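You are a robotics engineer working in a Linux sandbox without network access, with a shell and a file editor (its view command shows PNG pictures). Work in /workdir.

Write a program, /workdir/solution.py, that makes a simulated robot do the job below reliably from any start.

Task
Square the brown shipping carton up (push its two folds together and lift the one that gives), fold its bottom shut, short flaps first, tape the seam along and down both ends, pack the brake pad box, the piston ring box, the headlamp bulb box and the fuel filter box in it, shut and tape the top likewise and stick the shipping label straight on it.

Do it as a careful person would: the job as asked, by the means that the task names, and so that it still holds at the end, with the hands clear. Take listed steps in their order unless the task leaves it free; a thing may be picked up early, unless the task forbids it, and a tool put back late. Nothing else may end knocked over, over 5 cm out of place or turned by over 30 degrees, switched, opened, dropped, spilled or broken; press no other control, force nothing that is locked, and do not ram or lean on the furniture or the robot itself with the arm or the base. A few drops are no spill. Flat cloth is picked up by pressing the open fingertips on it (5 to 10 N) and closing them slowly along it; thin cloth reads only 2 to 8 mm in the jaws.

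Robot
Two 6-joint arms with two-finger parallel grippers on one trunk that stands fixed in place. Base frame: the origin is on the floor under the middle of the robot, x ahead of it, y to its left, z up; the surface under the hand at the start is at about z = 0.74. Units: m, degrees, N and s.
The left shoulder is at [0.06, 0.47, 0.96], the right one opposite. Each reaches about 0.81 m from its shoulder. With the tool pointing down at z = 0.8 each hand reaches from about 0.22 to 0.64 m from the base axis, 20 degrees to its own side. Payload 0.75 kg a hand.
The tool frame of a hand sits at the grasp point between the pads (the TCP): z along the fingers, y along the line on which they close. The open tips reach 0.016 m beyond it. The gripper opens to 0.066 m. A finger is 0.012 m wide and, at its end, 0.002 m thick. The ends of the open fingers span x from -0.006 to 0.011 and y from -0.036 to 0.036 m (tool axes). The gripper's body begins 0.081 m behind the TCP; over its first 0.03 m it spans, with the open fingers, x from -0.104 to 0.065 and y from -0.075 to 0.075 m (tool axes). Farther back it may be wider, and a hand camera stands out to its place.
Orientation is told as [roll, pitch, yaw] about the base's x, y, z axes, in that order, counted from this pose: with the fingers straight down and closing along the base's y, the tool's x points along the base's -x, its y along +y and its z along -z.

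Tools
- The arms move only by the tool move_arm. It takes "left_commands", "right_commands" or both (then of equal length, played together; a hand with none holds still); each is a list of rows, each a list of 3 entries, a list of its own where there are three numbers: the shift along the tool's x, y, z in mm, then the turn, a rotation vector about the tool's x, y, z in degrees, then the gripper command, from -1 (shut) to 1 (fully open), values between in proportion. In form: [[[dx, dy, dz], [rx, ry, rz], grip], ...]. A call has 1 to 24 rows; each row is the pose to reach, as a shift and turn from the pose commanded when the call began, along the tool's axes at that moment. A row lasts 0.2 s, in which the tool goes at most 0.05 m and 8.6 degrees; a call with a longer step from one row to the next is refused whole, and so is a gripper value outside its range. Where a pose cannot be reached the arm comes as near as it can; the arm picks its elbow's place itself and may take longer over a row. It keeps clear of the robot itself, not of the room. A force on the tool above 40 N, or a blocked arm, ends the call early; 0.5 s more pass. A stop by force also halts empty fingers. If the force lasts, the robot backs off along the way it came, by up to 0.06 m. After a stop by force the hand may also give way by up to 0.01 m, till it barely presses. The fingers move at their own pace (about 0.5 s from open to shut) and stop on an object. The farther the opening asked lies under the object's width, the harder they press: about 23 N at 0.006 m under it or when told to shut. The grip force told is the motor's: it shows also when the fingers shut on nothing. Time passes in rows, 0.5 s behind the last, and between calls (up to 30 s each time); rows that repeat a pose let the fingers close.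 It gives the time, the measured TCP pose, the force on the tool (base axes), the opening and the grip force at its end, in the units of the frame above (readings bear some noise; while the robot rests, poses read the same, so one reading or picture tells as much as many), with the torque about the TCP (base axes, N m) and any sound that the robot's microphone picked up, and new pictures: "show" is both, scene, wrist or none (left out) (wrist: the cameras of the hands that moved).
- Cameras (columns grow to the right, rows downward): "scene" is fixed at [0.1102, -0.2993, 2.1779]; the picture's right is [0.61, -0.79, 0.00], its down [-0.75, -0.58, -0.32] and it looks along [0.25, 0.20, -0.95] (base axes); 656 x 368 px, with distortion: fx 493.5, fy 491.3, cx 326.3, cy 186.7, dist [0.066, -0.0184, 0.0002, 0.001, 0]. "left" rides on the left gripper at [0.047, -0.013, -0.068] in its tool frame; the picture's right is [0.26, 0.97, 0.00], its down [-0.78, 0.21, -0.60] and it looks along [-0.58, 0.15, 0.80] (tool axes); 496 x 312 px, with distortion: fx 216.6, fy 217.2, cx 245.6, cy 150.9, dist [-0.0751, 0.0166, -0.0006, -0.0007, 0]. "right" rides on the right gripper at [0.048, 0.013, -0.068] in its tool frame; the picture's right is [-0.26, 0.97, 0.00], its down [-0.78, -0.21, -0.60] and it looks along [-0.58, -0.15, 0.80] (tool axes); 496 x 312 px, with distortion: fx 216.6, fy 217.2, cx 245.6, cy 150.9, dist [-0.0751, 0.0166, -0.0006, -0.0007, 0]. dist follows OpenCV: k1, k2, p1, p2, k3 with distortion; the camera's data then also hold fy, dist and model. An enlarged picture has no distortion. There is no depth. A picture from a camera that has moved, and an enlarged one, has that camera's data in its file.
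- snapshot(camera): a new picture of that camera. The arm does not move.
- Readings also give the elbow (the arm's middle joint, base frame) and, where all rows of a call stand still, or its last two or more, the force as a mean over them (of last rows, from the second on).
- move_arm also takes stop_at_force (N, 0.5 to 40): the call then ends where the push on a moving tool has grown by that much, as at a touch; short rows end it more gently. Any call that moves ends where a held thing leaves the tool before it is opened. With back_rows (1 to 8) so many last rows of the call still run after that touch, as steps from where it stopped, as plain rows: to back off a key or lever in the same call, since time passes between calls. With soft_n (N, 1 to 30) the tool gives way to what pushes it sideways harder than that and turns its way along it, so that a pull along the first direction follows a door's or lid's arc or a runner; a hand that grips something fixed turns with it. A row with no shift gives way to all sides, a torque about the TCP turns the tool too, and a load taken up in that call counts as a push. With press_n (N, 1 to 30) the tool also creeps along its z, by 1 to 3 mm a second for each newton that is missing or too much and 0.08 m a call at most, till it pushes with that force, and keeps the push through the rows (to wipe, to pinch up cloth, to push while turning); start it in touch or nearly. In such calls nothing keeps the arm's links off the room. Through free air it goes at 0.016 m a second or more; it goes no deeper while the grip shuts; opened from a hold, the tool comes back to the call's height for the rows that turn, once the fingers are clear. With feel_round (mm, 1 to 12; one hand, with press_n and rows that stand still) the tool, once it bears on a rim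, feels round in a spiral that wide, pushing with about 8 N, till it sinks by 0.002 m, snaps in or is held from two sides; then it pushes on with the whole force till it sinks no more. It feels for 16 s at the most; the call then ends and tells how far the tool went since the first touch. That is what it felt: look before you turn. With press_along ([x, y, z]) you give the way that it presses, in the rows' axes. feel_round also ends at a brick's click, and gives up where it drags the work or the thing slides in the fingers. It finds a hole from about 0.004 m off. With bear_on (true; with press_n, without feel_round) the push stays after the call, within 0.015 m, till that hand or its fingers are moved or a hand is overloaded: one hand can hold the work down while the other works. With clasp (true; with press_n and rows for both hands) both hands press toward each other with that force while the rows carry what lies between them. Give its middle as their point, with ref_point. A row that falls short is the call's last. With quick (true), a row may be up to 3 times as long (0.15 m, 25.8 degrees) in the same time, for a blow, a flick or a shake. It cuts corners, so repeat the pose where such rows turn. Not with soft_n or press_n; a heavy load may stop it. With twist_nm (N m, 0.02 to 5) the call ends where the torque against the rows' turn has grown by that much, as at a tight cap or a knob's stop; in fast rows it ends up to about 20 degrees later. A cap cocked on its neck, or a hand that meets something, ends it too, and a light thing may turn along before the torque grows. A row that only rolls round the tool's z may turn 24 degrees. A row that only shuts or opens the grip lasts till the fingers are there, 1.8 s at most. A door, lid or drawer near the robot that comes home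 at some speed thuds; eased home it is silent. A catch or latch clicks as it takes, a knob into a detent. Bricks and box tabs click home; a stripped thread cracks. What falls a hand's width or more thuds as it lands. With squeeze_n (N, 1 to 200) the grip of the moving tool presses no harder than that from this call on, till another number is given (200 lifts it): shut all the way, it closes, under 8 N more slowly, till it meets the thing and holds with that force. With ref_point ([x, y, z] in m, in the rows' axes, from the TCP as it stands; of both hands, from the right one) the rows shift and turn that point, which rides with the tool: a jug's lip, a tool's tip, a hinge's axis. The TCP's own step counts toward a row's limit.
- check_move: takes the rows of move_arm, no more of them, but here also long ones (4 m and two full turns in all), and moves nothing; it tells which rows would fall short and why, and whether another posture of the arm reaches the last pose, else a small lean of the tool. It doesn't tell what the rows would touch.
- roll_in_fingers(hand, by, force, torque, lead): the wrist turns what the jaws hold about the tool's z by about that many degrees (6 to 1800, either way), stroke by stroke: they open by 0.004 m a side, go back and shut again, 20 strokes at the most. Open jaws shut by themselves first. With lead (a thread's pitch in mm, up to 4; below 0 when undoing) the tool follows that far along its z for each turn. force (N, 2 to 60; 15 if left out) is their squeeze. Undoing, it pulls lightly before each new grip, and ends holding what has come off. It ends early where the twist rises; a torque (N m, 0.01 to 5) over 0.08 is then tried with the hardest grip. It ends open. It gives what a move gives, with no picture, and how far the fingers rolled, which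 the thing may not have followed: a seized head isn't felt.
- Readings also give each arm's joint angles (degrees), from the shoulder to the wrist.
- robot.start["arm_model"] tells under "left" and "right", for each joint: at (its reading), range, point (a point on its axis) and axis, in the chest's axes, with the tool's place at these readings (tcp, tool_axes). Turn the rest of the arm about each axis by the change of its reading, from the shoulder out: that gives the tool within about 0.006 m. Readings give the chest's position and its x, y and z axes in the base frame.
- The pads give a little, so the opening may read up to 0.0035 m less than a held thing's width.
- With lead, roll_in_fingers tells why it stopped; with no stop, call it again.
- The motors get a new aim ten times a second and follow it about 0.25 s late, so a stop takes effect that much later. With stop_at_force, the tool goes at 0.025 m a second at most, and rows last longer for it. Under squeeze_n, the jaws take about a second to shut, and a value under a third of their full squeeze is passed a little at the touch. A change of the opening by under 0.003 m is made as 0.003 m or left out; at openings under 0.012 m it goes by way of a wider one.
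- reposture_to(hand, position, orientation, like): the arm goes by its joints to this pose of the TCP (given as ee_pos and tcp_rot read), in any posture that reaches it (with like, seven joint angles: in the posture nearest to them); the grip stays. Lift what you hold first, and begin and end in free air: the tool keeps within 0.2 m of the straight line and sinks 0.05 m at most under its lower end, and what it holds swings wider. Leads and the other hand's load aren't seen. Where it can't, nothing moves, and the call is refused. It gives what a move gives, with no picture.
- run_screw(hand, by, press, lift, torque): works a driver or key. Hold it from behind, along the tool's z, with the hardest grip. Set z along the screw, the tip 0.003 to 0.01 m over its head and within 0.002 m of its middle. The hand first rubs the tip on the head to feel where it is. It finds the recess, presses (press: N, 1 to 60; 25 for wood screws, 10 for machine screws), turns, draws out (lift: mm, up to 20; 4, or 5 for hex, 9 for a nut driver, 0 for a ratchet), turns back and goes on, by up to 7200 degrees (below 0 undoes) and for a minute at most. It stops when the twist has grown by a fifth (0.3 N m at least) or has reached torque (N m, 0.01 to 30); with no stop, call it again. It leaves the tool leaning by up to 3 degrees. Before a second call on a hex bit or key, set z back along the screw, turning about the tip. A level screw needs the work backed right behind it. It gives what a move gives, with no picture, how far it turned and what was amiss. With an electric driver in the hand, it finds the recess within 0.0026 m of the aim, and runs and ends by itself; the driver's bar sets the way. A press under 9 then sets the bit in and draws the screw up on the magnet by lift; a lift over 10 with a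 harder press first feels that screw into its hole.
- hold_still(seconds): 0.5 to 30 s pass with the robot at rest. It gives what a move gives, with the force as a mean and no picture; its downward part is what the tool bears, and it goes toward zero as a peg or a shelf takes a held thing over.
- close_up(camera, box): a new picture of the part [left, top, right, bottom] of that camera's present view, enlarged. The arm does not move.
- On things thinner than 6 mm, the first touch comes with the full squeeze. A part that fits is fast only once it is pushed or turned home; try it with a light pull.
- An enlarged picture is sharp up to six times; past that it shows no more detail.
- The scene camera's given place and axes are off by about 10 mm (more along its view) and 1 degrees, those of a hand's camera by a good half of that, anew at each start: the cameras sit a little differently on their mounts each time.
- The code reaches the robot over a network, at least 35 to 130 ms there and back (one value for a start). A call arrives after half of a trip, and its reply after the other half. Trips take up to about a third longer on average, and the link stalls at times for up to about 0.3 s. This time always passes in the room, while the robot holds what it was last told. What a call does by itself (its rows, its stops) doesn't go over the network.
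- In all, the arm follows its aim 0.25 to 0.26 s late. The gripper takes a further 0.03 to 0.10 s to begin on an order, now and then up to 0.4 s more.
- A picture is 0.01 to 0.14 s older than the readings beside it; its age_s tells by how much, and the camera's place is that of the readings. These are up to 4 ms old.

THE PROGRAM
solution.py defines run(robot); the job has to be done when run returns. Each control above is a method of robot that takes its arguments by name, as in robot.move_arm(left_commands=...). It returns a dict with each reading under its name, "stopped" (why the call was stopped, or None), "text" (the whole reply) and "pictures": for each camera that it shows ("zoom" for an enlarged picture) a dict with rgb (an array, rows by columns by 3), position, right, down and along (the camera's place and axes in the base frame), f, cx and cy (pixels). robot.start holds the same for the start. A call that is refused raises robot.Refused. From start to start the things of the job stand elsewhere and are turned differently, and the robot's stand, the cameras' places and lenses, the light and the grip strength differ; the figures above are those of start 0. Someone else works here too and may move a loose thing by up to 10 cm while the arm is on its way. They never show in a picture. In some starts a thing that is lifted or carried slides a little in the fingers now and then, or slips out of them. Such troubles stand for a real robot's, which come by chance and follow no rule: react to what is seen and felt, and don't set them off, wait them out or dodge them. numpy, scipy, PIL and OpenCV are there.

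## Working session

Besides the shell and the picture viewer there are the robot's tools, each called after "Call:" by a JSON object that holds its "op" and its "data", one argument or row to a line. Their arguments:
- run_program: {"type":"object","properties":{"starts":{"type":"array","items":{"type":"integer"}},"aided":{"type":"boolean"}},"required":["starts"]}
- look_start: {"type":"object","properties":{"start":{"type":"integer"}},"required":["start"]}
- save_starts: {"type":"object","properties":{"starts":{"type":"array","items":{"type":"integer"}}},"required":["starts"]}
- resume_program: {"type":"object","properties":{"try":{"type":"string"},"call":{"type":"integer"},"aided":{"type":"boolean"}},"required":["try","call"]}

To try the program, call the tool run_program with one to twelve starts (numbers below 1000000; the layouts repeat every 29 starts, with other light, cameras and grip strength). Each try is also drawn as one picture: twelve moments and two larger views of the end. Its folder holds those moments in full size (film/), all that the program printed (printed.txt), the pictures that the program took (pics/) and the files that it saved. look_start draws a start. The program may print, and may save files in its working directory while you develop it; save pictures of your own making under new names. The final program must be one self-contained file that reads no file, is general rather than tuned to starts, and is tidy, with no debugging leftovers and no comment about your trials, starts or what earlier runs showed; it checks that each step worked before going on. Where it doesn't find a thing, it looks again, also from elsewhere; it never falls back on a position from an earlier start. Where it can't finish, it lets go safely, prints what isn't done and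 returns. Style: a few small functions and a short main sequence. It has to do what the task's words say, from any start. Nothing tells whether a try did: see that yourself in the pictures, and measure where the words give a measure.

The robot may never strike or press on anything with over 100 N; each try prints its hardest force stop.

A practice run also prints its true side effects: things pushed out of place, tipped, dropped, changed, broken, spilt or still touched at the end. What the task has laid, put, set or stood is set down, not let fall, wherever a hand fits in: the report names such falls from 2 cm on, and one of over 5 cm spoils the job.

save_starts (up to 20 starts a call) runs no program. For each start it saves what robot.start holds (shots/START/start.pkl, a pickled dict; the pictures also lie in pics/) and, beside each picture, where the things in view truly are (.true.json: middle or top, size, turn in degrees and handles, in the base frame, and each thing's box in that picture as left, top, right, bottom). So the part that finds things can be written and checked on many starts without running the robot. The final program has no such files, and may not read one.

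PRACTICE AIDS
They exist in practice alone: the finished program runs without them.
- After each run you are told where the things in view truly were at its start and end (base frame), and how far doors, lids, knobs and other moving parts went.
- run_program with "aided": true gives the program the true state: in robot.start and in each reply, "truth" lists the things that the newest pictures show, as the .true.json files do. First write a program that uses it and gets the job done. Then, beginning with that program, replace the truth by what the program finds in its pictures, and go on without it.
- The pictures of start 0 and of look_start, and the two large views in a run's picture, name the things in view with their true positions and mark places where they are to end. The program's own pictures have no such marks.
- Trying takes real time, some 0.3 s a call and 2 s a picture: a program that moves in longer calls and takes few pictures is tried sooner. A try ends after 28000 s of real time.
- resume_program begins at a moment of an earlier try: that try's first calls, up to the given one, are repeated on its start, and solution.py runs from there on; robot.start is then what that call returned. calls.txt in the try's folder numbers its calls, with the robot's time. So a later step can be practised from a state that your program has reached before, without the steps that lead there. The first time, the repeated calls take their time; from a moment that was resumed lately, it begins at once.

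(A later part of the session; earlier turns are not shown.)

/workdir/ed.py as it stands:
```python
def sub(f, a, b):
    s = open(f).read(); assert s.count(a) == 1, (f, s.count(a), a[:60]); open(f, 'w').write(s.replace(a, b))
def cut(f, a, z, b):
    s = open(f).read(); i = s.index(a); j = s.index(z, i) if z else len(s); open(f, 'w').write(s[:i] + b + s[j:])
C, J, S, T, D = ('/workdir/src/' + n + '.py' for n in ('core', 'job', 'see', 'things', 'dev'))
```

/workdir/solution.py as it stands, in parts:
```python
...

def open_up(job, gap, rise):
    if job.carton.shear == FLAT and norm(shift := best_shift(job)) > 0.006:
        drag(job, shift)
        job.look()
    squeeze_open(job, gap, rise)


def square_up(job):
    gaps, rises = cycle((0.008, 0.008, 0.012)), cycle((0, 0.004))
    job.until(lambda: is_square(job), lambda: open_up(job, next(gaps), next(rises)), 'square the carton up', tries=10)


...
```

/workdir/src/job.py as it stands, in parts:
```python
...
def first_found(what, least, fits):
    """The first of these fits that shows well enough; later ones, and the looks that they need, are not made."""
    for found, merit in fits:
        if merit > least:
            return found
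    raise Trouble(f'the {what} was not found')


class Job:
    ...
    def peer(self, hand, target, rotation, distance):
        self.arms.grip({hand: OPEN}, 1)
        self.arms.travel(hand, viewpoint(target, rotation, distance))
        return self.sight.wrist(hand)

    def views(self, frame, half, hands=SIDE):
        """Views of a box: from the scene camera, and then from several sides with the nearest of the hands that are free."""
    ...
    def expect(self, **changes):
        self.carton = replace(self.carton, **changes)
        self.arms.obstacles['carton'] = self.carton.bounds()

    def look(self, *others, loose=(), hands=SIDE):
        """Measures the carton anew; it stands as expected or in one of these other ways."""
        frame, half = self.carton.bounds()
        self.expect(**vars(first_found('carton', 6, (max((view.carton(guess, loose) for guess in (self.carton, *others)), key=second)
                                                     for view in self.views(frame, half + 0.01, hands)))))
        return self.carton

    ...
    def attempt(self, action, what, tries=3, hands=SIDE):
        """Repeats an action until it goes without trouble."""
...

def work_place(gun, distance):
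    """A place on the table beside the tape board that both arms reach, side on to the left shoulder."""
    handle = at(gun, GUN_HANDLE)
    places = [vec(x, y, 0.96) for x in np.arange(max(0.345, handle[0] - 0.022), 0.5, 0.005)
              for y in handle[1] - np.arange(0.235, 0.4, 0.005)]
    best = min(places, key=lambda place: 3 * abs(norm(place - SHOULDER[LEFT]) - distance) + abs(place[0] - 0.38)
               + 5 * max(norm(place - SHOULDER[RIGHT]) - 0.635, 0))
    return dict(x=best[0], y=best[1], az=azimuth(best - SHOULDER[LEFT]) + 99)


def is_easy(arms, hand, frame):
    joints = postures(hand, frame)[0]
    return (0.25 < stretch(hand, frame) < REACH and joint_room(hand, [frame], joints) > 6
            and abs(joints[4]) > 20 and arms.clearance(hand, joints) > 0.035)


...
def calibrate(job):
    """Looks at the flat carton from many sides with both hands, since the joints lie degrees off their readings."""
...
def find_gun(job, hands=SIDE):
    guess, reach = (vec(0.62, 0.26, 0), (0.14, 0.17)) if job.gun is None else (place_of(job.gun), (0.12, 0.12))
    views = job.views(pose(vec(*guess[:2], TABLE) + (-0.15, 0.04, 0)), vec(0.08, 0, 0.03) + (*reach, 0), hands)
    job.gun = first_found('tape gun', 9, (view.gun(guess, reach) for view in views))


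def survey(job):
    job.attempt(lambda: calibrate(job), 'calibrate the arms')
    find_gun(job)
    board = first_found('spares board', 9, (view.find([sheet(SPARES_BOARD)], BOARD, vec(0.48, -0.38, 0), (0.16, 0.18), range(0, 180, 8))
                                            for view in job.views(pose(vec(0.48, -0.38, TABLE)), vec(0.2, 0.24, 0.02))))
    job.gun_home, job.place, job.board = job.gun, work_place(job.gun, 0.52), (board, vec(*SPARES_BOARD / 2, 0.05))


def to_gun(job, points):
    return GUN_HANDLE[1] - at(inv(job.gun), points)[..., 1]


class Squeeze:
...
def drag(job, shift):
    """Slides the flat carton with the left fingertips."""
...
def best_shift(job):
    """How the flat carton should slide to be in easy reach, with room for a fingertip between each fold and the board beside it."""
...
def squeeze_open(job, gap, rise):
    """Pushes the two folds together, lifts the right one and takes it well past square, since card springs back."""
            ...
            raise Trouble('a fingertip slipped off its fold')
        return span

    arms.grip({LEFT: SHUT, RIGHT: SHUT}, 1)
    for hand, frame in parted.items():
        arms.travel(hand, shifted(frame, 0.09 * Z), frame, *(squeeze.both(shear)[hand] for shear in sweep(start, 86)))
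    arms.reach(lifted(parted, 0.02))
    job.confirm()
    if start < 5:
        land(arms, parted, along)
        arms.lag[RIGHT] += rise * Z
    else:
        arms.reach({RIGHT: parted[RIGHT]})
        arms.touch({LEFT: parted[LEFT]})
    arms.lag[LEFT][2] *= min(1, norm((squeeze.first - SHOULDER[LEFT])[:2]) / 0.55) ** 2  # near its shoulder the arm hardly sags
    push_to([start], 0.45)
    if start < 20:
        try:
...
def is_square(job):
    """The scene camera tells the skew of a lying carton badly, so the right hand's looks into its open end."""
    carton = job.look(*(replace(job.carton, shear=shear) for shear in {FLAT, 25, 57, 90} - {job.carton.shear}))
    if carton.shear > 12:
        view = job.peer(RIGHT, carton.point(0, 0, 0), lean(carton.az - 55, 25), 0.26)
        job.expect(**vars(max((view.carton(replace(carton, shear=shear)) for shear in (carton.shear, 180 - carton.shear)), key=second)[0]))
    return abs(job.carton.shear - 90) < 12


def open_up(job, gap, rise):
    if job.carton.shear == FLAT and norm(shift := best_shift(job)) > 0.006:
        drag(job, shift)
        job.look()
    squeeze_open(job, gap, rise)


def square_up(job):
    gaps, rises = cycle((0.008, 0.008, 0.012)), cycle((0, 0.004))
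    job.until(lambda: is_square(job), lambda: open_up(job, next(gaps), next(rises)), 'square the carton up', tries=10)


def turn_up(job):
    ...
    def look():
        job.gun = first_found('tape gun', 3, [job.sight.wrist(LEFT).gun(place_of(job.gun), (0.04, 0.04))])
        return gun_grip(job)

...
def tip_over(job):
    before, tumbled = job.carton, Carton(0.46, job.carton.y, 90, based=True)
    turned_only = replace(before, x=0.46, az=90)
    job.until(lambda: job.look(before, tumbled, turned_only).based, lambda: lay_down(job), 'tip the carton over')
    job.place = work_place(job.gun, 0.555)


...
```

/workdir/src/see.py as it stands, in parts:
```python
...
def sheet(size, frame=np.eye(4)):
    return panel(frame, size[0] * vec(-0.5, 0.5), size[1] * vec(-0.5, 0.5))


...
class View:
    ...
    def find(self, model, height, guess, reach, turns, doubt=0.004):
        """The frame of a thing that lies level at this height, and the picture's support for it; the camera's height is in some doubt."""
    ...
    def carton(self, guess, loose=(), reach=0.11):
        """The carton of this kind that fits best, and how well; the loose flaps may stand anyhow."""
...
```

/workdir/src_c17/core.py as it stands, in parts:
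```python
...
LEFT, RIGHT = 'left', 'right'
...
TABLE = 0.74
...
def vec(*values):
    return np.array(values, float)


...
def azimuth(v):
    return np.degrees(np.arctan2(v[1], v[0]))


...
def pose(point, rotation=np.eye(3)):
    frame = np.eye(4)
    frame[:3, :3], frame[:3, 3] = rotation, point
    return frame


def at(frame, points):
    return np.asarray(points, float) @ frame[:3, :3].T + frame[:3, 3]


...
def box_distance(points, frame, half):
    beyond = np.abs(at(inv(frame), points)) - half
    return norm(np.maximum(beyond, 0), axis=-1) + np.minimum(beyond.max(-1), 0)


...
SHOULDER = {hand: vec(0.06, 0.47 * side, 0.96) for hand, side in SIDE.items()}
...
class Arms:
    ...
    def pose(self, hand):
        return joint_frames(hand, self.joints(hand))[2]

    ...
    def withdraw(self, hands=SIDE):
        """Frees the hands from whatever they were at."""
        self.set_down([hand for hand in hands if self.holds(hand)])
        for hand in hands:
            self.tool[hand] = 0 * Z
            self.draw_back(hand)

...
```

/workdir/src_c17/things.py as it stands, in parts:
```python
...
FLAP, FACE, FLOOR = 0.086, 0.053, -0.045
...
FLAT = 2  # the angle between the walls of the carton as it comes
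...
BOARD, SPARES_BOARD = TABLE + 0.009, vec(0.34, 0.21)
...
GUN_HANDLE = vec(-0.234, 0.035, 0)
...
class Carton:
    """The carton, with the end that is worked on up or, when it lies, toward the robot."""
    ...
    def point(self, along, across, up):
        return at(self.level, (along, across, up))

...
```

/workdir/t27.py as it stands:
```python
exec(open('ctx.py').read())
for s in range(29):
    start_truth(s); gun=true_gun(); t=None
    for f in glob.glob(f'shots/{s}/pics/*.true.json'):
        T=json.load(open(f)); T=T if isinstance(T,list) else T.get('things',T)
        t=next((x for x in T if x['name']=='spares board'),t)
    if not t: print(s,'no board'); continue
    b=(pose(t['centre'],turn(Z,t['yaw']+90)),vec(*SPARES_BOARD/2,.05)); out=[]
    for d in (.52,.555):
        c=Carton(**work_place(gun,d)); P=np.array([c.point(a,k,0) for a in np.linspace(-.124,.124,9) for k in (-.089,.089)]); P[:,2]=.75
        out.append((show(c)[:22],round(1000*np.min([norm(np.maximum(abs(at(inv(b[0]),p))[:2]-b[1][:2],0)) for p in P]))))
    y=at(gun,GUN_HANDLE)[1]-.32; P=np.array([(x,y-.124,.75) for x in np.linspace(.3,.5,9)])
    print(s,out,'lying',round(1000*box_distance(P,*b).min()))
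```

View /workdir/runs/179_start305/film.png

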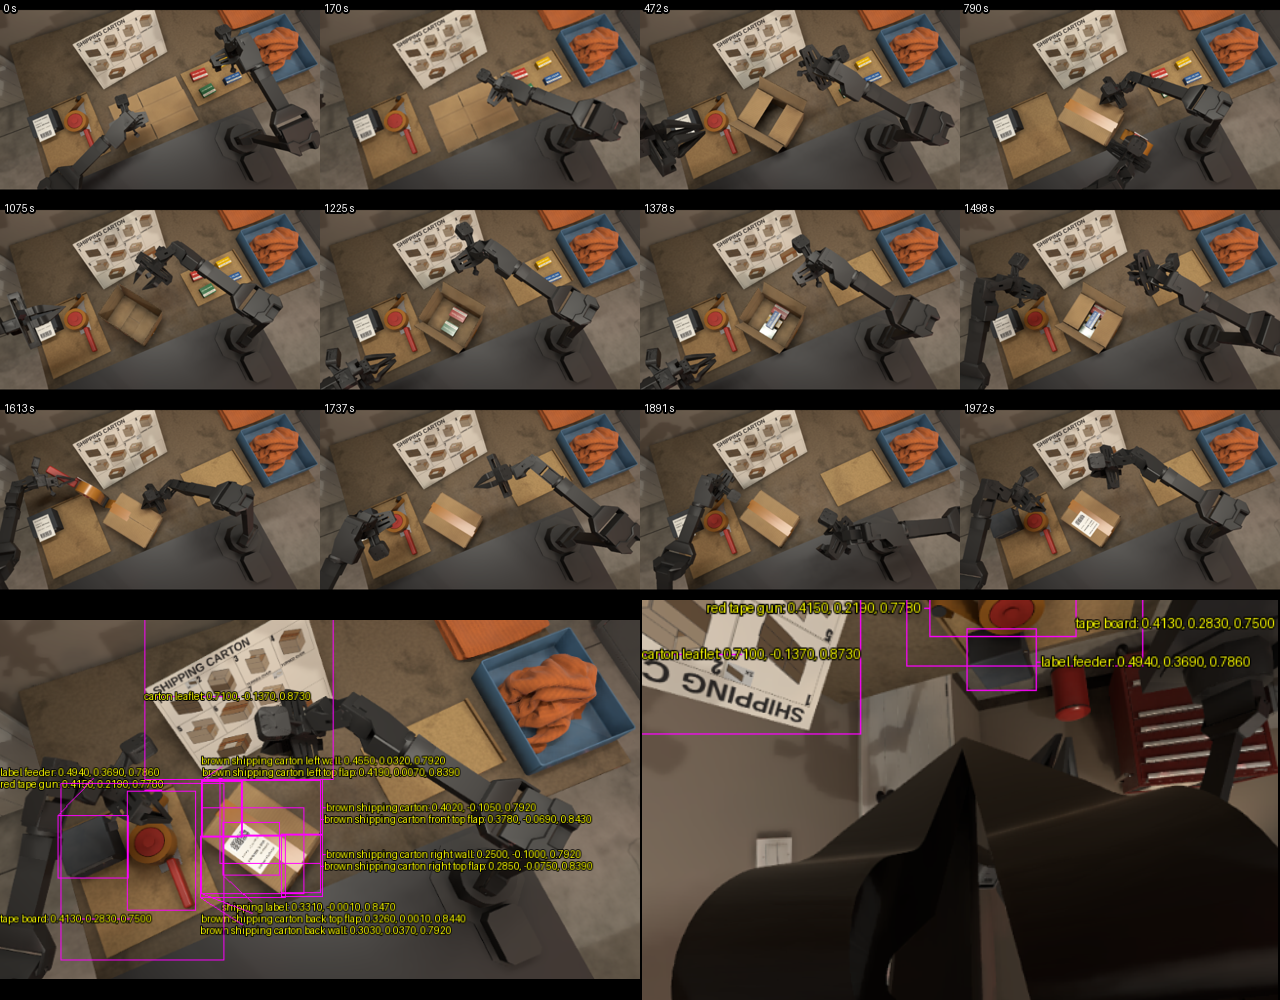

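```bash
cd /workdir && python3 - <<'E'
from ed import *
cut(J,"def work_place(gun, distance):","def is_easy(",'''def work_place(job, distance):
    """A place on the table between the boards that both arms reach, side on to the left shoulder."""
    def drawback(carton):
        middle, corners = vec(carton.x, carton.y, SHOULDER[LEFT][2]), [carton.point(along, -0.089, -FACE) for along in (-0.124, 0, 0.124)]
        return (3 * abs(norm(middle - SHOULDER[LEFT]) - distance) + abs(carton.x - 0.38) + 5 * max(norm(middle - SHOULDER[RIGHT]) - 0.635, 0)
                + 8 * max(0.025 - box_distance(corners, *job.board).min(), 0))

    handle = at(job.gun_home, GUN_HANDLE)
    places = [dict(x=x, y=y, az=azimuth(vec(x, y, 0) - SHOULDER[LEFT]) + 99)
              for x in np.arange(max(0.345, handle[0] - 0.022), 0.5, 0.005) for y in handle[1] - np.arange(0.235, 0.4, 0.005)]
    return min(places, key=lambda place: drawback(Carton(**place, based=True)))


''')
cut(J,"def survey(job):","def to_gun(",'''def find_board(job):
    guess = vec(0.48, -0.38, 0)
    fits = (view.find([sheet(SPARES_BOARD)], BOARD, guess, (0.16, 0.18), range(0, 180, 8))
            for view in job.views(pose(guess + TABLE * Z), vec(0.2, 0.24, 0.02)))
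    job.board = first_found('spares board', 9, fits), vec(*SPARES_BOARD / 2, 0.05)


def survey(job):
    job.attempt(lambda: calibrate(job), 'calibrate the arms')
    find_gun(job)
    find_board(job)
    job.gun_home = job.gun


''')
sub(J,"""    if carton.shear > 12:
        view = job.peer(""","""    if carton.shear < 5:
        job.expect(shear=FLAT)
    elif carton.shear > 12:
        view = job.peer(""")
sub(J,"    if start < 5:\n","    if start == FLAT:\n")
sub(J,"""    if job.carton.shear == FLAT and norm(shift := best_shift(job)) > 0.006:
        drag(job, shift)
        job.look()
    squeeze_open(job, gap, rise)
""","""    if job.carton.shear == FLAT and norm(shift := best_shift(job)) > 0.006:
        drag(job, shift)
        job.look()
    try:
        squeeze_open(job, gap, rise)
    except Trouble:
        job.arms.withdraw()
        with suppress(Trouble):
            find_board(job)  # a fingertip may have dragged it
        raise
""")
sub(J,"""'square the carton up', tries=10)
""","""'square the carton up', tries=10)
    job.place = work_place(job, 0.52)
""")
sub(J,"job.place = work_place(job.gun, 0.555)","job.place = work_place(job, 0.555)")
E
sed -i 's/c=Carton(\*\*work_place(gun,d))/import types; c=Carton(**work_place(types.SimpleNamespace(gun_home=gun,board=b),d))/' t27.py && python3 t27.py | head -26
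```

```text
0 [('(0.378,0.058) az 47 sh', 155), ('(0.383,0.018) az 45 sh', 116)] lying 157
1 [('(0.380,0.059) az 47 sh', 129), ('(0.380,0.019) az 44 sh', 93)] lying 119
2 [('(0.380,0.058) az 47 sh', 198), ('(0.380,0.018) az 44 sh', 158)] lying 146
3 [('(0.345,0.020) az 41 sh', 229), ('(0.380,0.015) az 44 sh', 216)] lying 162
4 [('(0.380,0.058) az 47 sh', 188), ('(0.380,0.018) az 44 sh', 150)] lying 121
5 [('(0.380,0.058) az 47 sh', 145), ('(0.380,0.018) az 44 sh', 107)] lying 80
6 [('(0.372,0.024) az 44 sh', 210), ('(0.377,0.014) az 44 sh', 200)] lying 120
7 [('(0.358,0.013) az 42 sh', 170), ('(0.378,0.013) az 44 sh', 170)] lying 110
8 [('(0.408,0.062) az 49 sh', 186), ('(0.408,0.037) az 48 sh', 162)] lying 174
9 [('(0.380,0.058) az 47 sh', 265), ('(0.380,0.018) az 44 sh', 234)] lying 162
10 [('(0.345,0.014) az 41 sh', 145), ('(0.380,0.014) az 44 sh', 144)] lying 85
11 no board
12 [('(0.380,0.059) az 47 sh', 147), ('(0.380,0.019) az 44 sh', 107)] lying 131
13 [('(0.345,-0.026) az 39 s', 164), ('(0.345,-0.026) az 39 s', 164)] lying 99
14 [('(0.345,0.014) az 41 sh', 227), ('(0.380,0.014) az 44 sh', 212)] lying 108
15 [('(0.345,-0.040) az 38 s', 197), ('(0.345,-0.040) az 38 s', 197)] lying 125
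16 [('(0.378,0.059) az 47 sh', 82), ('(0.383,0.019) az 45 sh', 44)] lying 81
17 [('(0.382,0.060) az 47 sh', 152), ('(0.377,0.015) az 44 sh', 128)] lying 98
18 [('(0.345,0.009) az 41 sh', 181), ('(0.370,0.009) az 43 sh', 169)] lying 104
19 [('(0.345,0.023) az 42 sh', 270), ('(0.380,0.018) az 44 sh', 255)] lying 172
20 [('(0.378,0.058) az 47 sh', 147), ('(0.383,0.018) az 45 sh', 108)] lying 104
21 [('(0.358,0.025) az 43 sh', 260), ('(0.378,0.015) az 44 sh', 250)] lying 201
22 [('(0.380,0.061) az 47 sh', 32), ('(0.415,0.056) az 50 sh', 26)] lying 89
23 [('(0.380,0.062) az 47 sh', 74), ('(0.380,0.017) az 44 sh', 30)] lying 109
24 [('(0.345,0.023) az 42 sh', 280), ('(0.380,0.018) az 44 sh', 260)] lying 198
25 no board
```

```bash
cd /workdir && python3 - <<'E'
from ed import *
cut(J,"def open_up(job, gap, rise):","def square_up(",'''def open_up(job, gap, rise):
    if job.carton.shear == FLAT:
        find_board(job)  # a fingertip may have dragged it along
        if norm(shift := best_shift(job)) > 0.006:
            drag(job, shift)
            job.look()
    squeeze_open(job, gap, rise)


''')
sub(J,"8 * max(0.025 - box_distance","8 * max(0.018 - box_distance")
E
python3 t27.py | sed -n '17p;23,24p'; ./b.py && python3 -c "exec(open('solution.py').read())" && cp -r src src_c18
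```

```text
16 [('(0.378,0.059) az 47 sh', 82), ('(0.383,0.019) az 45 sh', 44)] lying 81
22 [('(0.380,0.061) az 47 sh', 32), ('(0.420,0.051) az 50 sh', 21)] lying 89
23 [('(0.380,0.062) az 47 sh', 74), ('(0.380,0.017) az 44 sh', 30)] lying 109
```

Call:
{"op": "run_program", "data": {
  "starts": [306,308,310,311,312,313,315,316,317,318],
  "aided": true
}}

```text
start 306: the program ran to its end; ended at 1582 s after 1022 calls; force stops 0; side effects: none; picture: runs/180_start306/film.png
truly, at the start (base frame, m): brake pad box middle [0.452, -0.417, 0.764], turned 99.0 degrees; brown shipping carton inside top [0.327, 0.12, 0.828], turned -79.0 degrees; piston ring box middle [0.549, -0.393, 0.76], turned 106.0 degrees; headlamp bulb box middle [0.417, -0.271, 0.769], turned 104.0 degrees; fuel filter box middle [0.515, -0.247, 0.768], turned 101.0 degrees; shipping label middle [0.514, 0.558, 0.824], turned -86.0 degrees; brown shipping carton back bottom flap middle [0.311, -0.056, 0.752], turned to 0.0 degrees (shut 90.0, open 0.0); brown shipping carton back wall middle [0.403, -0.039, 0.752], turned to 178.0 degrees (shut 90.0, open 0.0); brown shipping carton left wall middle [0.364, 0.163, 0.749], turned to 2.0 degrees (shut 90.0, open 0.0); brown shipping carton left bottom flap middle [0.276, 0.146, 0.749], turned to 0.0 degrees (shut 90.0, open 0.0); brown shipping carton front bottom flap middle [0.279, 0.111, 0.742], turned to 0.0 degrees (shut 90.0, open 0.0); brown shipping carton left top flap middle [0.453, 0.18, 0.749], turned to 0.0 degrees (shut 90.0, open 0.0); brown shipping carton front top flap middle [0.463, 0.146, 0.742], turned to 0.0 degrees (shut 90.0, open 0.0); brown shipping carton back top flap middle [0.495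, -0.021, 0.752], turned to 0.0 degrees (shut 90.0, open 0.0); spares board middle [0.481, -0.322, 0.75], turned 13.0 degrees; red tape gun middle [0.462, 0.408, 0.778], turned 4.0 degrees
truly, at the end (base frame, m): brown shipping carton middle [0.438, -0.052, 0.792], turned -138.0 degrees; shipping label middle [0.354, 0.039, 0.846], turned 131.0 degrees; brown shipping carton front top flap middle [0.409, -0.02, 0.843], turned to 90.2 degrees (shut 90.0, open 0.0); brown shipping carton left top flap middle [0.437, 0.062, 0.839], turned to 90.7 degrees (shut 90.0, open 0.0); brown shipping carton right top flap middle [0.318, -0.042, 0.839], turned to 90.3 degrees (shut 90.0, open 0.0); brown shipping carton back top flap middle [0.346, 0.04, 0.843], turned to 90.1 degrees (shut 90.0, open 0.0); brown shipping carton left wall middle [0.468, 0.092, 0.792], turned to 87.8 degrees (shut 90.0, open 0.0); brown shipping carton right wall middle [0.288, -0.072, 0.792], turned to 87.8 degrees (shut 90.0, open 0.0); brown shipping carton back wall middle [0.317, 0.072, 0.792], turned to 92.2 degrees (shut 90.0, open 0.0)
truly, parts that move: brown shipping carton back bottom flap turns from 90 (shut) to 0 (open) degrees: 0 at the start, -47.7 to 90.3 on the way, 90 at the end; brown shipping carton back wall turns from 90 (shut) to 0 (open) degrees: 178 at the start, 45 to 178 on the way, 92.2 at the end; brown shipping carton left wall turns from 90 (shut) to 0 (open) degrees: 2 at the start, 2 to 135 on the way, 87.8 at the end; brown shipping carton left bottom flap turns from 90 (shut) to 0 (open) degrees: 0 at the start, 0 to 152.3 on the way, 89.8 at the end; brown shipping carton front bottom flap turns from 90 (shut) to 0 (open) degrees: 0 at the start, -43.4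 to 90.3 on the way, 90 at the end; brown shipping carton left top flap turns from 90 (shut) to 0 (open) degrees: 0 at the start, 0 to 152 on the way, 90.7 at the end; brown shipping carton front top flap turns from 90 (shut) to 0 (open) degrees: 0 at the start, -46.8 to 90.3 on the way, 90.2 at the end; brown shipping carton back top flap turns from 90 (shut) to 0 (open) degrees: 0 at the start, -45.7 to 90.3 on the way, 90.1 at the end

start 308: the program ran to its end; ended at 2044 s after 1346 calls; force stops 0; side effects: none; picture: runs/180_start308/film.png
truly, at the start (base frame, m): brake pad box middle [0.539, -0.56, 0.764], turned 148.0 degrees; brown shipping carton inside top [0.389, 0.007, 0.828], turned -100.0 degrees; piston ring box middle [0.585, -0.472, 0.76], turned 155.0 degrees; headlamp bulb box middle [0.406, -0.49, 0.769], turned 153.0 degrees; fuel filter box middle [0.452, -0.402, 0.768], turned 150.0 degrees; shipping label middle [0.503, 0.402, 0.824], turned -92.0 degrees; brown shipping carton left bottom flap middle [0.35, 0.05, 0.749], turned to 0.0 degrees (shut 90.0, open 0.0); brown shipping carton front bottom flap middle [0.34, 0.016, 0.742], turned to 0.0 degrees (shut 90.0, open 0.0); brown shipping carton left wall middle [0.439, 0.034, 0.749], turned to 2.0 degrees (shut 90.0, open 0.0); spares board middle [0.487, -0.476, 0.75], turned 62.0 degrees; brown shipping carton left top flap middle [0.527, 0.018, 0.749], turned to 0.0 degrees (shut 90.0, open 0.0); brown shipping carton front top flap middle [0.525, -0.017, 0.742], turned to 0.0 degrees (shut 90.0, open 0.0); brown shipping carton back bottom flap middle [0.31, -0.151, 0.752], turned to 0.0 degrees (shut 90.0, open 0.0); red tape gun middle [0.436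, 0.258, 0.778], turned -2.0 degrees; brown shipping carton back wall middle [0.402, -0.168, 0.752], turned to 178.0 degrees (shut 90.0, open 0.0); brown shipping carton right top flap middle [0.485, -0.219, 0.745], turned to -0.0 degrees (shut 90.0, open 0.0)
truly, at the end (base frame, m): brown shipping carton middle [0.423, -0.054, 0.792], turned -139.0 degrees; shipping label middle [0.343, 0.038, 0.846], turned 131.0 degrees; brown shipping carton front top flap middle [0.395, -0.022, 0.843], turned to 90.2 degrees (shut 90.0, open 0.0); brown shipping carton left top flap middle [0.423, 0.06, 0.839], turned to 90.6 degrees (shut 90.0, open 0.0); brown shipping carton back top flap middle [0.332, 0.039, 0.843], turned to 90.1 degrees (shut 90.0, open 0.0); carton leaflet middle [0.763, -0.031, 0.873], turned -86.0 degrees; brown shipping carton left wall middle [0.455, 0.09, 0.792], turned to 87.8 degrees (shut 90.0, open 0.0); brown shipping carton right top flap middle [0.303, -0.042, 0.839], turned to 90.3 degrees (shut 90.0, open 0.0); brown shipping carton back wall middle [0.303, 0.072, 0.792], turned to 92.2 degrees (shut 90.0, open 0.0); red tape gun middle [0.446, 0.256, 0.778], turned -4.0 degrees; brown shipping carton right wall middle [0.272, -0.072, 0.792], turned to 87.8 degrees (shut 90.0, open 0.0); tape board middle [0.441, 0.322, 0.75], turned -92.0 degrees; label feeder middle [0.53, 0.401, 0.786], turned -92.0 degrees; spares board middle [0.487, -0.476, 0.75], turned 62.0 degrees
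truly, parts that move: brown shipping carton left bottom flap turns from 90 (shut) to 0 (open) degrees: 0 at the start, 0 to 152.1 on the way, 89.8 at the end; brown shipping carton front bottom flap turns from 90 (shut) to 0 (open) degrees: 0 at the start, -46.8 to 90.4 on the way, 90 at the end; brown shipping carton left wall turns from 90 (shut) to 0 (open) degrees: 2 at the start, 2 to 135 on the way, 87.8 at the end; brown shipping carton left top flap turns from 90 (shut) to 0 (open) degrees: 0 at the start, 0 to 152.1 on the way, 90.6 at the end; brown shipping carton front top flap turns from 90 (shut) to 0 (open) degrees: 0 at the start, -45.5 to 90.3 on the way, 90.2 at the end; brown shipping carton back bottom flap turns from 90 (shut) to 0 (open) degrees: 0 at the start, -42.1 to 90.4 on the way, 90 at the end; brown shipping carton back wall turns from 90 (shut) to 0 (open) degrees: 178 at the start, 45 to 178 on the way, 92.2 at the end; brown shipping carton right top flap turns from 90 (shut) to 0 (open) degrees: -0 at the start, -5 to 151.7 on the way, 90.3 at the end

start 310: the program ran to its end; ended at 1824 s after 1223 calls; force stops 0; side effects: none; picture: runs/180_start310/film.png
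truly, at the start (base frame, m): brake pad box middle [0.405, -0.295, 0.764], turned -4.0 degrees; brown shipping carton inside top [0.425, 0.075, 0.828], turned -90.0 degrees; piston ring box middle [0.405, -0.395, 0.76], turned 3.0 degrees; headlamp bulb box middle [0.555, -0.295, 0.769], turned 1.0 degrees; fuel filter box middle [0.555, -0.395, 0.768], turned -2.0 degrees; shipping label middle [0.555, 0.472, 0.824], turned -90.0 degrees; brown shipping carton left bottom flap middle [0.38, 0.11, 0.749], turned to 0.0 degrees (shut 90.0, open 0.0); brown shipping carton front bottom flap middle [0.376, 0.075, 0.742], turned to 0.0 degrees (shut 90.0, open 0.0); brown shipping carton back bottom flap middle [0.376, -0.095, 0.752], turned to 0.0 degrees (shut 90.0, open 0.0); brown shipping carton left wall middle [0.47, 0.11, 0.749], turned to 2.0 degrees (shut 90.0, open 0.0); brown shipping carton back wall middle [0.47, -0.095, 0.752], turned to 178.0 degrees (shut 90.0, open 0.0); spares board middle [0.49, -0.345, 0.75], turned -90.0 degrees; brown shipping carton left top flap middle [0.56, 0.11, 0.749], turned to 0.0 degrees (shut 90.0, open 0.0); brown shipping carton back top flap middle [0.564, -0.095, 0.752], turned to 0.0 degrees (shut 90.0, open 0.0); red tape gun middle [0.494, 0.325, 0.778], turned 0.0 degrees; brown shipping carton front top flap middle [0.564, 0.075, 0.742], turned to 0.0 degrees (shut 90.0, open 0.0)
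truly, at the end (base frame, m): brown shipping carton middle [0.441, -0.043, 0.792], turned -136.0 degrees; shipping label middle [0.354, 0.048, 0.845], turned 134.0 degrees; brown shipping carton front top flap middle [0.411, -0.012, 0.843], turned to 90.2 degrees (shut 90.0, open 0.0); brown shipping carton left top flap middle [0.436, 0.071, 0.839], turned to 90.3 degrees (shut 90.0, open 0.0); brown shipping carton back top flap middle [0.346, 0.046, 0.843], turned to 90.1 degrees (shut 90.0, open 0.0); brown shipping carton left wall middle [0.466, 0.102, 0.792], turned to 87.8 degrees (shut 90.0, open 0.0); brown shipping carton right top flap middle [0.321, -0.036, 0.839], turned to 90.1 degrees (shut 90.0, open 0.0); brown shipping carton back wall middle [0.316, 0.077, 0.792], turned to 92.2 degrees (shut 90.0, open 0.0); carton leaflet middle [0.82, -0.02, 0.873], turned -90.0 degrees; spares board middle [0.49, -0.345, 0.75], turned -90.0 degrees; brown shipping carton right wall middle [0.291, -0.067, 0.792], turned to 87.8 degrees (shut 90.0, open 0.0); red tape gun middle [0.502, 0.325, 0.778], turned 2.0 degrees; brown shipping carton back bottom flap middle [0.346, 0.046, 0.742], turned to 90.0 degrees (shut 90.0, open 0.0); tape board middle [0.495, 0.39, 0.75], turned -90.0 degrees
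truly, parts that move: brown shipping carton left bottom flap turns from 90 (shut) to 0 (open) degrees: 0 at the start, 0 to 152.2 on the way, 89.8 at the end; brown shipping carton front bottom flap turns from 90 (shut) to 0 (open) degrees: 0 at the start, -42.7 to 90.4 on the way, 90 at the end; brown shipping carton back bottom flap turns from 90 (shut) to 0 (open) degrees: 0 at the start, -47.4 to 90.3 on the way, 90 at the end; brown shipping carton left wall turns from 90 (shut) to 0 (open) degrees: 2 at the start, 2 to 135 on the way, 87.8 at the end; brown shipping carton back wall turns from 90 (shut) to 0 (open) degrees: 178 at the start, 45 to 178 on the way, 92.2 at the end; brown shipping carton left top flap turns from 90 (shut) to 0 (open) degrees: 0 at the start, 0 to 151.6 on the way, 90.3 at the end; brown shipping carton back top flap turns from 90 (shut) to 0 (open) degrees: 0 at the start, -46.1 to 90.3 on the way, 90.1 at the end; brown shipping carton front top flap turns from 90 (shut) to 0 (open) degrees: 0 at the start, -45.5 to 90.3 on the way, 90.2 at the end

start 311: the program ran to its end; ended at 1694 s after 1031 calls; force stops 0; side effects: none; picture: runs/180_start311/film.png
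truly, at the start (base frame, m): brake pad box middle [0.419, -0.446, 0.764], turned -9.0 degrees; brown shipping carton inside top [0.446, -0.042, 0.828], turned -85.0 degrees; piston ring box middle [0.41, -0.546, 0.76], turned -2.0 degrees; headlamp bulb box middle [0.568, -0.459, 0.769], turned -4.0 degrees; fuel filter box middle [0.56, -0.559, 0.768], turned -7.0 degrees; shipping label middle [0.541, 0.418, 0.824], turned -92.0 degrees; brown shipping carton back bottom flap middle [0.413, -0.216, 0.752], turned to 0.0 degrees (shut 90.0, open 0.0); brown shipping carton left bottom flap middle [0.397, -0.011, 0.749], turned to 0.0 degrees (shut 90.0, open 0.0); brown shipping carton front bottom flap middle [0.397, -0.047, 0.742], turned to 0.0 degrees (shut 90.0, open 0.0); brown shipping carton left wall middle [0.487, -0.003, 0.749], turned to 2.0 degrees (shut 90.0, open 0.0); brown shipping carton back wall middle [0.506, -0.207, 0.752], turned to 178.0 degrees (shut 90.0, open 0.0); brown shipping carton left top flap middle [0.577, 0.005, 0.749], turned to 0.0 degrees (shut 90.0, open 0.0); red tape gun middle [0.474, 0.274, 0.778], turned -2.0 degrees; spares board middle [0.499, -0.503, 0.75], turned -95.0 degrees; brown shipping carton back top flap middle [0.6, -0.198, 0.752], turned to 0.0 degrees (shut 90.0, open 0.0); brown shipping carton front top flap middle [0.584, -0.029, 0.742], turned to 0.0 degrees (shut 90.0, open 0.0)
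truly, at the end (base frame, m): brown shipping carton middle [0.43, -0.051, 0.792], turned -138.0 degrees; shipping label middle [0.349, 0.04, 0.846], turned 132.0 degrees; brown shipping carton front top flap middle [0.401, -0.019, 0.843], turned to 90.2 degrees (shut 90.0, open 0.0); brown shipping carton left top flap middle [0.428, 0.063, 0.839], turned to 90.3 degrees (shut 90.0, open 0.0); brown shipping carton back top flap middle [0.337, 0.041, 0.843], turned to 90.2 degrees (shut 90.0, open 0.0); brown shipping carton left wall middle [0.459, 0.093, 0.792], turned to 87.9 degrees (shut 90.0, open 0.0); carton leaflet middle [0.813, -0.108, 0.873], turned -87.0 degrees; brown shipping carton right top flap middle [0.31, -0.041, 0.839], turned to 90.2 degrees (shut 90.0, open 0.0); brown shipping carton back wall middle [0.308, 0.073, 0.792], turned to 92.1 degrees (shut 90.0, open 0.0); red tape gun middle [0.488, 0.27, 0.778], turned -2.0 degrees; brown shipping carton right wall middle [0.279, -0.071, 0.792], turned to 87.9 degrees (shut 90.0, open 0.0); brown shipping carton back bottom flap middle [0.337, 0.041, 0.742], turned to 90.0 degrees (shut 90.0, open 0.0); tape board middle [0.478, 0.338, 0.75], turned -92.0 degrees; label feeder middle [0.567, 0.417, 0.786], turned -92.0 degrees; spares board middle [0.499, -0.503, 0.75], turned -95.0 degrees
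truly, parts that move: brown shipping carton back bottom flap turns from 90 (shut) to 0 (open) degrees: 0 at the start, -44.3 to 90.4 on the way, 90 at the end; brown shipping carton left bottom flap turns from 90 (shut) to 0 (open) degrees: 0 at the start, 0 to 151.9 on the way, 89.8 at the end; brown shipping carton front bottom flap turns from 90 (shut) to 0 (open) degrees: 0 at the start, -46.2 to 90.4 on the way, 90.1 at the end; brown shipping carton left wall turns from 90 (shut) to 0 (open) degrees: 2 at the start, 2 to 135 on the way, 87.9 at the end; brown shipping carton back wall turns from 90 (shut) to 0 (open) degrees: 178 at the start, 45 to 178 on the way, 92.1 at the end; brown shipping carton left top flap turns from 90 (shut) to 0 (open) degrees: 0 at the start, 0 to 151.2 on the way, 90.3 at the end; brown shipping carton back top flap turns from 90 (shut) to 0 (open) degrees: 0 at the start, -45.5 to 90.3 on the way, 90.2 at the end; brown shipping carton front top flap turns from 90 (shut) to 0 (open) degrees: 0 at the start, -45.6 to 90.3 on the way, 90.2 at the end

start 312: the program ran to its end; ended at 1616 s after 1049 calls; force stops 0; side effects: none; picture: runs/180_start312/film.png
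truly, at the start (base frame, m): brake pad box middle [0.324, -0.377, 0.764], turned 86.0 degrees; brown shipping carton inside top [0.361, 0.194, 0.828], turned -95.0 degrees; piston ring box middle [0.424, -0.377, 0.76], turned 93.0 degrees; headlamp bulb box middle [0.325, -0.227, 0.769], turned 91.0 degrees; fuel filter box middle [0.425, -0.227, 0.768], turned 88.0 degrees; shipping label middle [0.518, 0.573, 0.824], turned -91.0 degrees; brown shipping carton left wall middle [0.408, 0.225, 0.749], turned to 2.0 degrees (shut 90.0, open 0.0); brown shipping carton left bottom flap middle [0.319, 0.233, 0.749], turned to 0.0 degrees (shut 90.0, open 0.0); brown shipping carton front bottom flap middle [0.312, 0.198, 0.742], turned to 0.0 degrees (shut 90.0, open 0.0); brown shipping carton left top flap middle [0.498, 0.217, 0.749], turned to 0.0 degrees (shut 90.0, open 0.0); brown shipping carton front top flap middle [0.498, 0.181, 0.742], turned to 0.0 degrees (shut 90.0, open 0.0); brown shipping carton back wall middle [0.39, 0.021, 0.752], turned to 178.0 degrees (shut 90.0, open 0.0); brown shipping carton back bottom flap middle [0.296, 0.029, 0.752], turned to 0.0 degrees (shut 90.0, open 0.0); brown shipping carton back top flap middle [0.483, 0.012, 0.752], turned to 0.0 degrees (shut 90.0, open 0.0); red tape gun middle [0.455, 0.427, 0.778], turned -1.0 degrees; spares board middle [0.374, -0.292, 0.75], turned 0.0 degrees
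truly, at the end (base frame, m): brown shipping carton middle [0.476, -0.005, 0.792], turned -130.0 degrees; shipping label middle [0.379, 0.075, 0.846], turned 140.0 degrees; brown shipping carton front top flap middle [0.443, 0.023, 0.843], turned to 90.2 degrees (shut 90.0, open 0.0); brown shipping carton left top flap middle [0.459, 0.108, 0.839], turned to 90.4 degrees (shut 90.0, open 0.0); brown shipping carton right top flap middle [0.356, -0.011, 0.839], turned to 90.1 degrees (shut 90.0, open 0.0); brown shipping carton back top flap middle [0.372, 0.074, 0.843], turned to 90.1 degrees (shut 90.0, open 0.0); brown shipping carton left wall middle [0.486, 0.142, 0.792], turned to 87.8 degrees (shut 90.0, open 0.0); brown shipping carton right wall middle [0.329, -0.045, 0.792], turned to 87.8 degrees (shut 90.0, open 0.0); carton leaflet middle [0.768, 0.001, 0.873], turned -76.0 degrees; brown shipping carton right bottom flap middle [0.356, -0.011, 0.745], turned to 89.7 degrees (shut 90.0, open 0.0); brown shipping carton back wall middle [0.339, 0.102, 0.792], turned to 92.3 degrees (shut 90.0, open 0.0); red tape gun middle [0.465, 0.435, 0.778], turned -2.0 degrees; spares board middle [0.374, -0.292, 0.75], turned 0.0 degrees
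truly, parts that move: brown shipping carton left wall turns from 90 (shut) to 0 (open) degrees: 2 at the start, 2 to 135 on the way, 87.8 at the end; brown shipping carton left bottom flap turns from 90 (shut) to 0 (open) degrees: 0 at the start, 0 to 152.6 on the way, 89.8 at the end; brown shipping carton front bottom flap turns from 90 (shut) to 0 (open) degrees: 0 at the start, -42.9 to 90.3 on the way, 90 at the end; brown shipping carton left top flap turns from 90 (shut) to 0 (open) degrees: 0 at the start, 0 to 152 on the way, 90.4 at the end; brown shipping carton front top flap turns from 90 (shut) to 0 (open) degrees: 0 at the start, -46.1 to 90.3 on the way, 90.2 at the end; brown shipping carton back wall turns from 90 (shut) to 0 (open) degrees: 178 at the start, 45 to 178 on the way, 92.3 at the end; brown shipping carton back bottom flap turns from 90 (shut) to 0 (open) degrees: 0 at the start, -46.6 to 90.3 on the way, 90 at the end; brown shipping carton back top flap turns from 90 (shut) to 0 (open) degrees: 0 at the start, -44.4 to 90.3 on the way, 90.1 at the end

start 313: the program ran to its end; ended at 1550 s after 998 calls; force stops 0; side effects: none; picture: runs/180_start313/film.png
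truly, at the start (base frame, m): brake pad box middle [0.351, -0.218, 0.764], turned -3.0 degrees; brown shipping carton inside top [0.329, 0.138, 0.828], turned -69.0 degrees; piston ring box middle [0.352, -0.318, 0.76], turned 4.0 degrees; headlamp bulb box middle [0.501, -0.216, 0.769], turned 2.0 degrees; fuel filter box middle [0.502, -0.316, 0.768], turned -1.0 degrees; shipping label middle [0.493, 0.557, 0.824], turned -90.0 degrees; brown shipping carton left wall middle [0.359, 0.186, 0.749], turned to 2.0 degrees (shut 90.0, open 0.0); brown shipping carton left top flap middle [0.443, 0.218, 0.749], turned to 0.0 degrees (shut 90.0, open 0.0); brown shipping carton back bottom flap middle [0.344, -0.039, 0.752], turned to 0.0 degrees (shut 90.0, open 0.0); brown shipping carton left bottom flap middle [0.275, 0.155, 0.749], turned to 0.0 degrees (shut 90.0, open 0.0); brown shipping carton front top flap middle [0.459, 0.187, 0.742], turned to 0.0 degrees (shut 90.0, open 0.0); brown shipping carton front bottom flap middle [0.283, 0.12, 0.742], turned to 0.0 degrees (shut 90.0, open 0.0); brown shipping carton back wall middle [0.431, -0.005, 0.752], turned to 178.0 degrees (shut 90.0, open 0.0); spares board middle [0.436, -0.267, 0.75], turned -89.0 degrees; red tape gun middle [0.433, 0.41, 0.778], turned 0.0 degrees; brown shipping carton back top flap middle [0.519, 0.028, 0.752], turned to 0.0 degrees (shut 90.0, open 0.0)
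truly, at the end (base frame, m): brown shipping carton middle [0.44, -0.043, 0.792], turned -138.0 degrees; shipping label middle [0.354, 0.051, 0.846], turned 132.0 degrees; brown shipping carton front top flap middle [0.411, -0.011, 0.843], turned to 90.2 degrees (shut 90.0, open 0.0); brown shipping carton left top flap middle [0.438, 0.071, 0.839], turned to 90.8 degrees (shut 90.0, open 0.0); brown shipping carton back top flap middle [0.348, 0.049, 0.843], turned to 90.2 degrees (shut 90.0, open 0.0); brown shipping carton right top flap middle [0.32, -0.033, 0.839], turned to 90.5 degrees (shut 90.0, open 0.0); brown shipping carton left wall middle [0.469, 0.102, 0.792], turned to 87.8 degrees (shut 90.0, open 0.0); brown shipping carton right wall middle [0.289, -0.063, 0.792], turned to 87.8 degrees (shut 90.0, open 0.0); brown shipping carton back wall middle [0.318, 0.081, 0.792], turned to 92.2 degrees (shut 90.0, open 0.0); carton leaflet middle [0.733, 0.116, 0.873], turned -88.0 degrees; spares board middle [0.436, -0.267, 0.75], turned -89.0 degrees; red tape gun middle [0.445, 0.407, 0.778], turned 1.0 degrees
truly, parts that move: brown shipping carton left wall turns from 90 (shut) to 0 (open) degrees: 2 at the start, 2 to 135 on the way, 87.8 at the end; brown shipping carton left top flap turns from 90 (shut) to 0 (open) degrees: 0 at the start, 0 to 151.7 on the way, 90.8 at the end; brown shipping carton back bottom flap turns from 90 (shut) to 0 (open) degrees: 0 at the start, -47 to 90.3 on the way, 90 at the end; brown shipping carton left bottom flap turns from 90 (shut) to 0 (open) degrees: 0 at the start, 0 to 152.1 on the way, 89.8 at the end; brown shipping carton front top flap turns from 90 (shut) to 0 (open) degrees: 0 at the start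, -45.9 to 90.3 on the way, 90.2 at the end; brown shipping carton front bottom flap turns from 90 (shut) to 0 (open) degrees: 0 at the start, -43.1 to 90.3 on the way, 90 at the end; brown shipping carton back wall turns from 90 (shut) to 0 (open) degrees: 178 at the start, 45 to 178 on the way, 92.2 at the end; brown shipping carton back top flap turns from 90 (shut) to 0 (open) degrees: 0 at the start, -45.6 to 90.3 on the way, 90.2 at the end

start 315: the program ran to its end; ended at 2626 s after 1617 calls; force stops 1, the hardest at 40 N; side effects: none; picture: runs/180_start315/film.png
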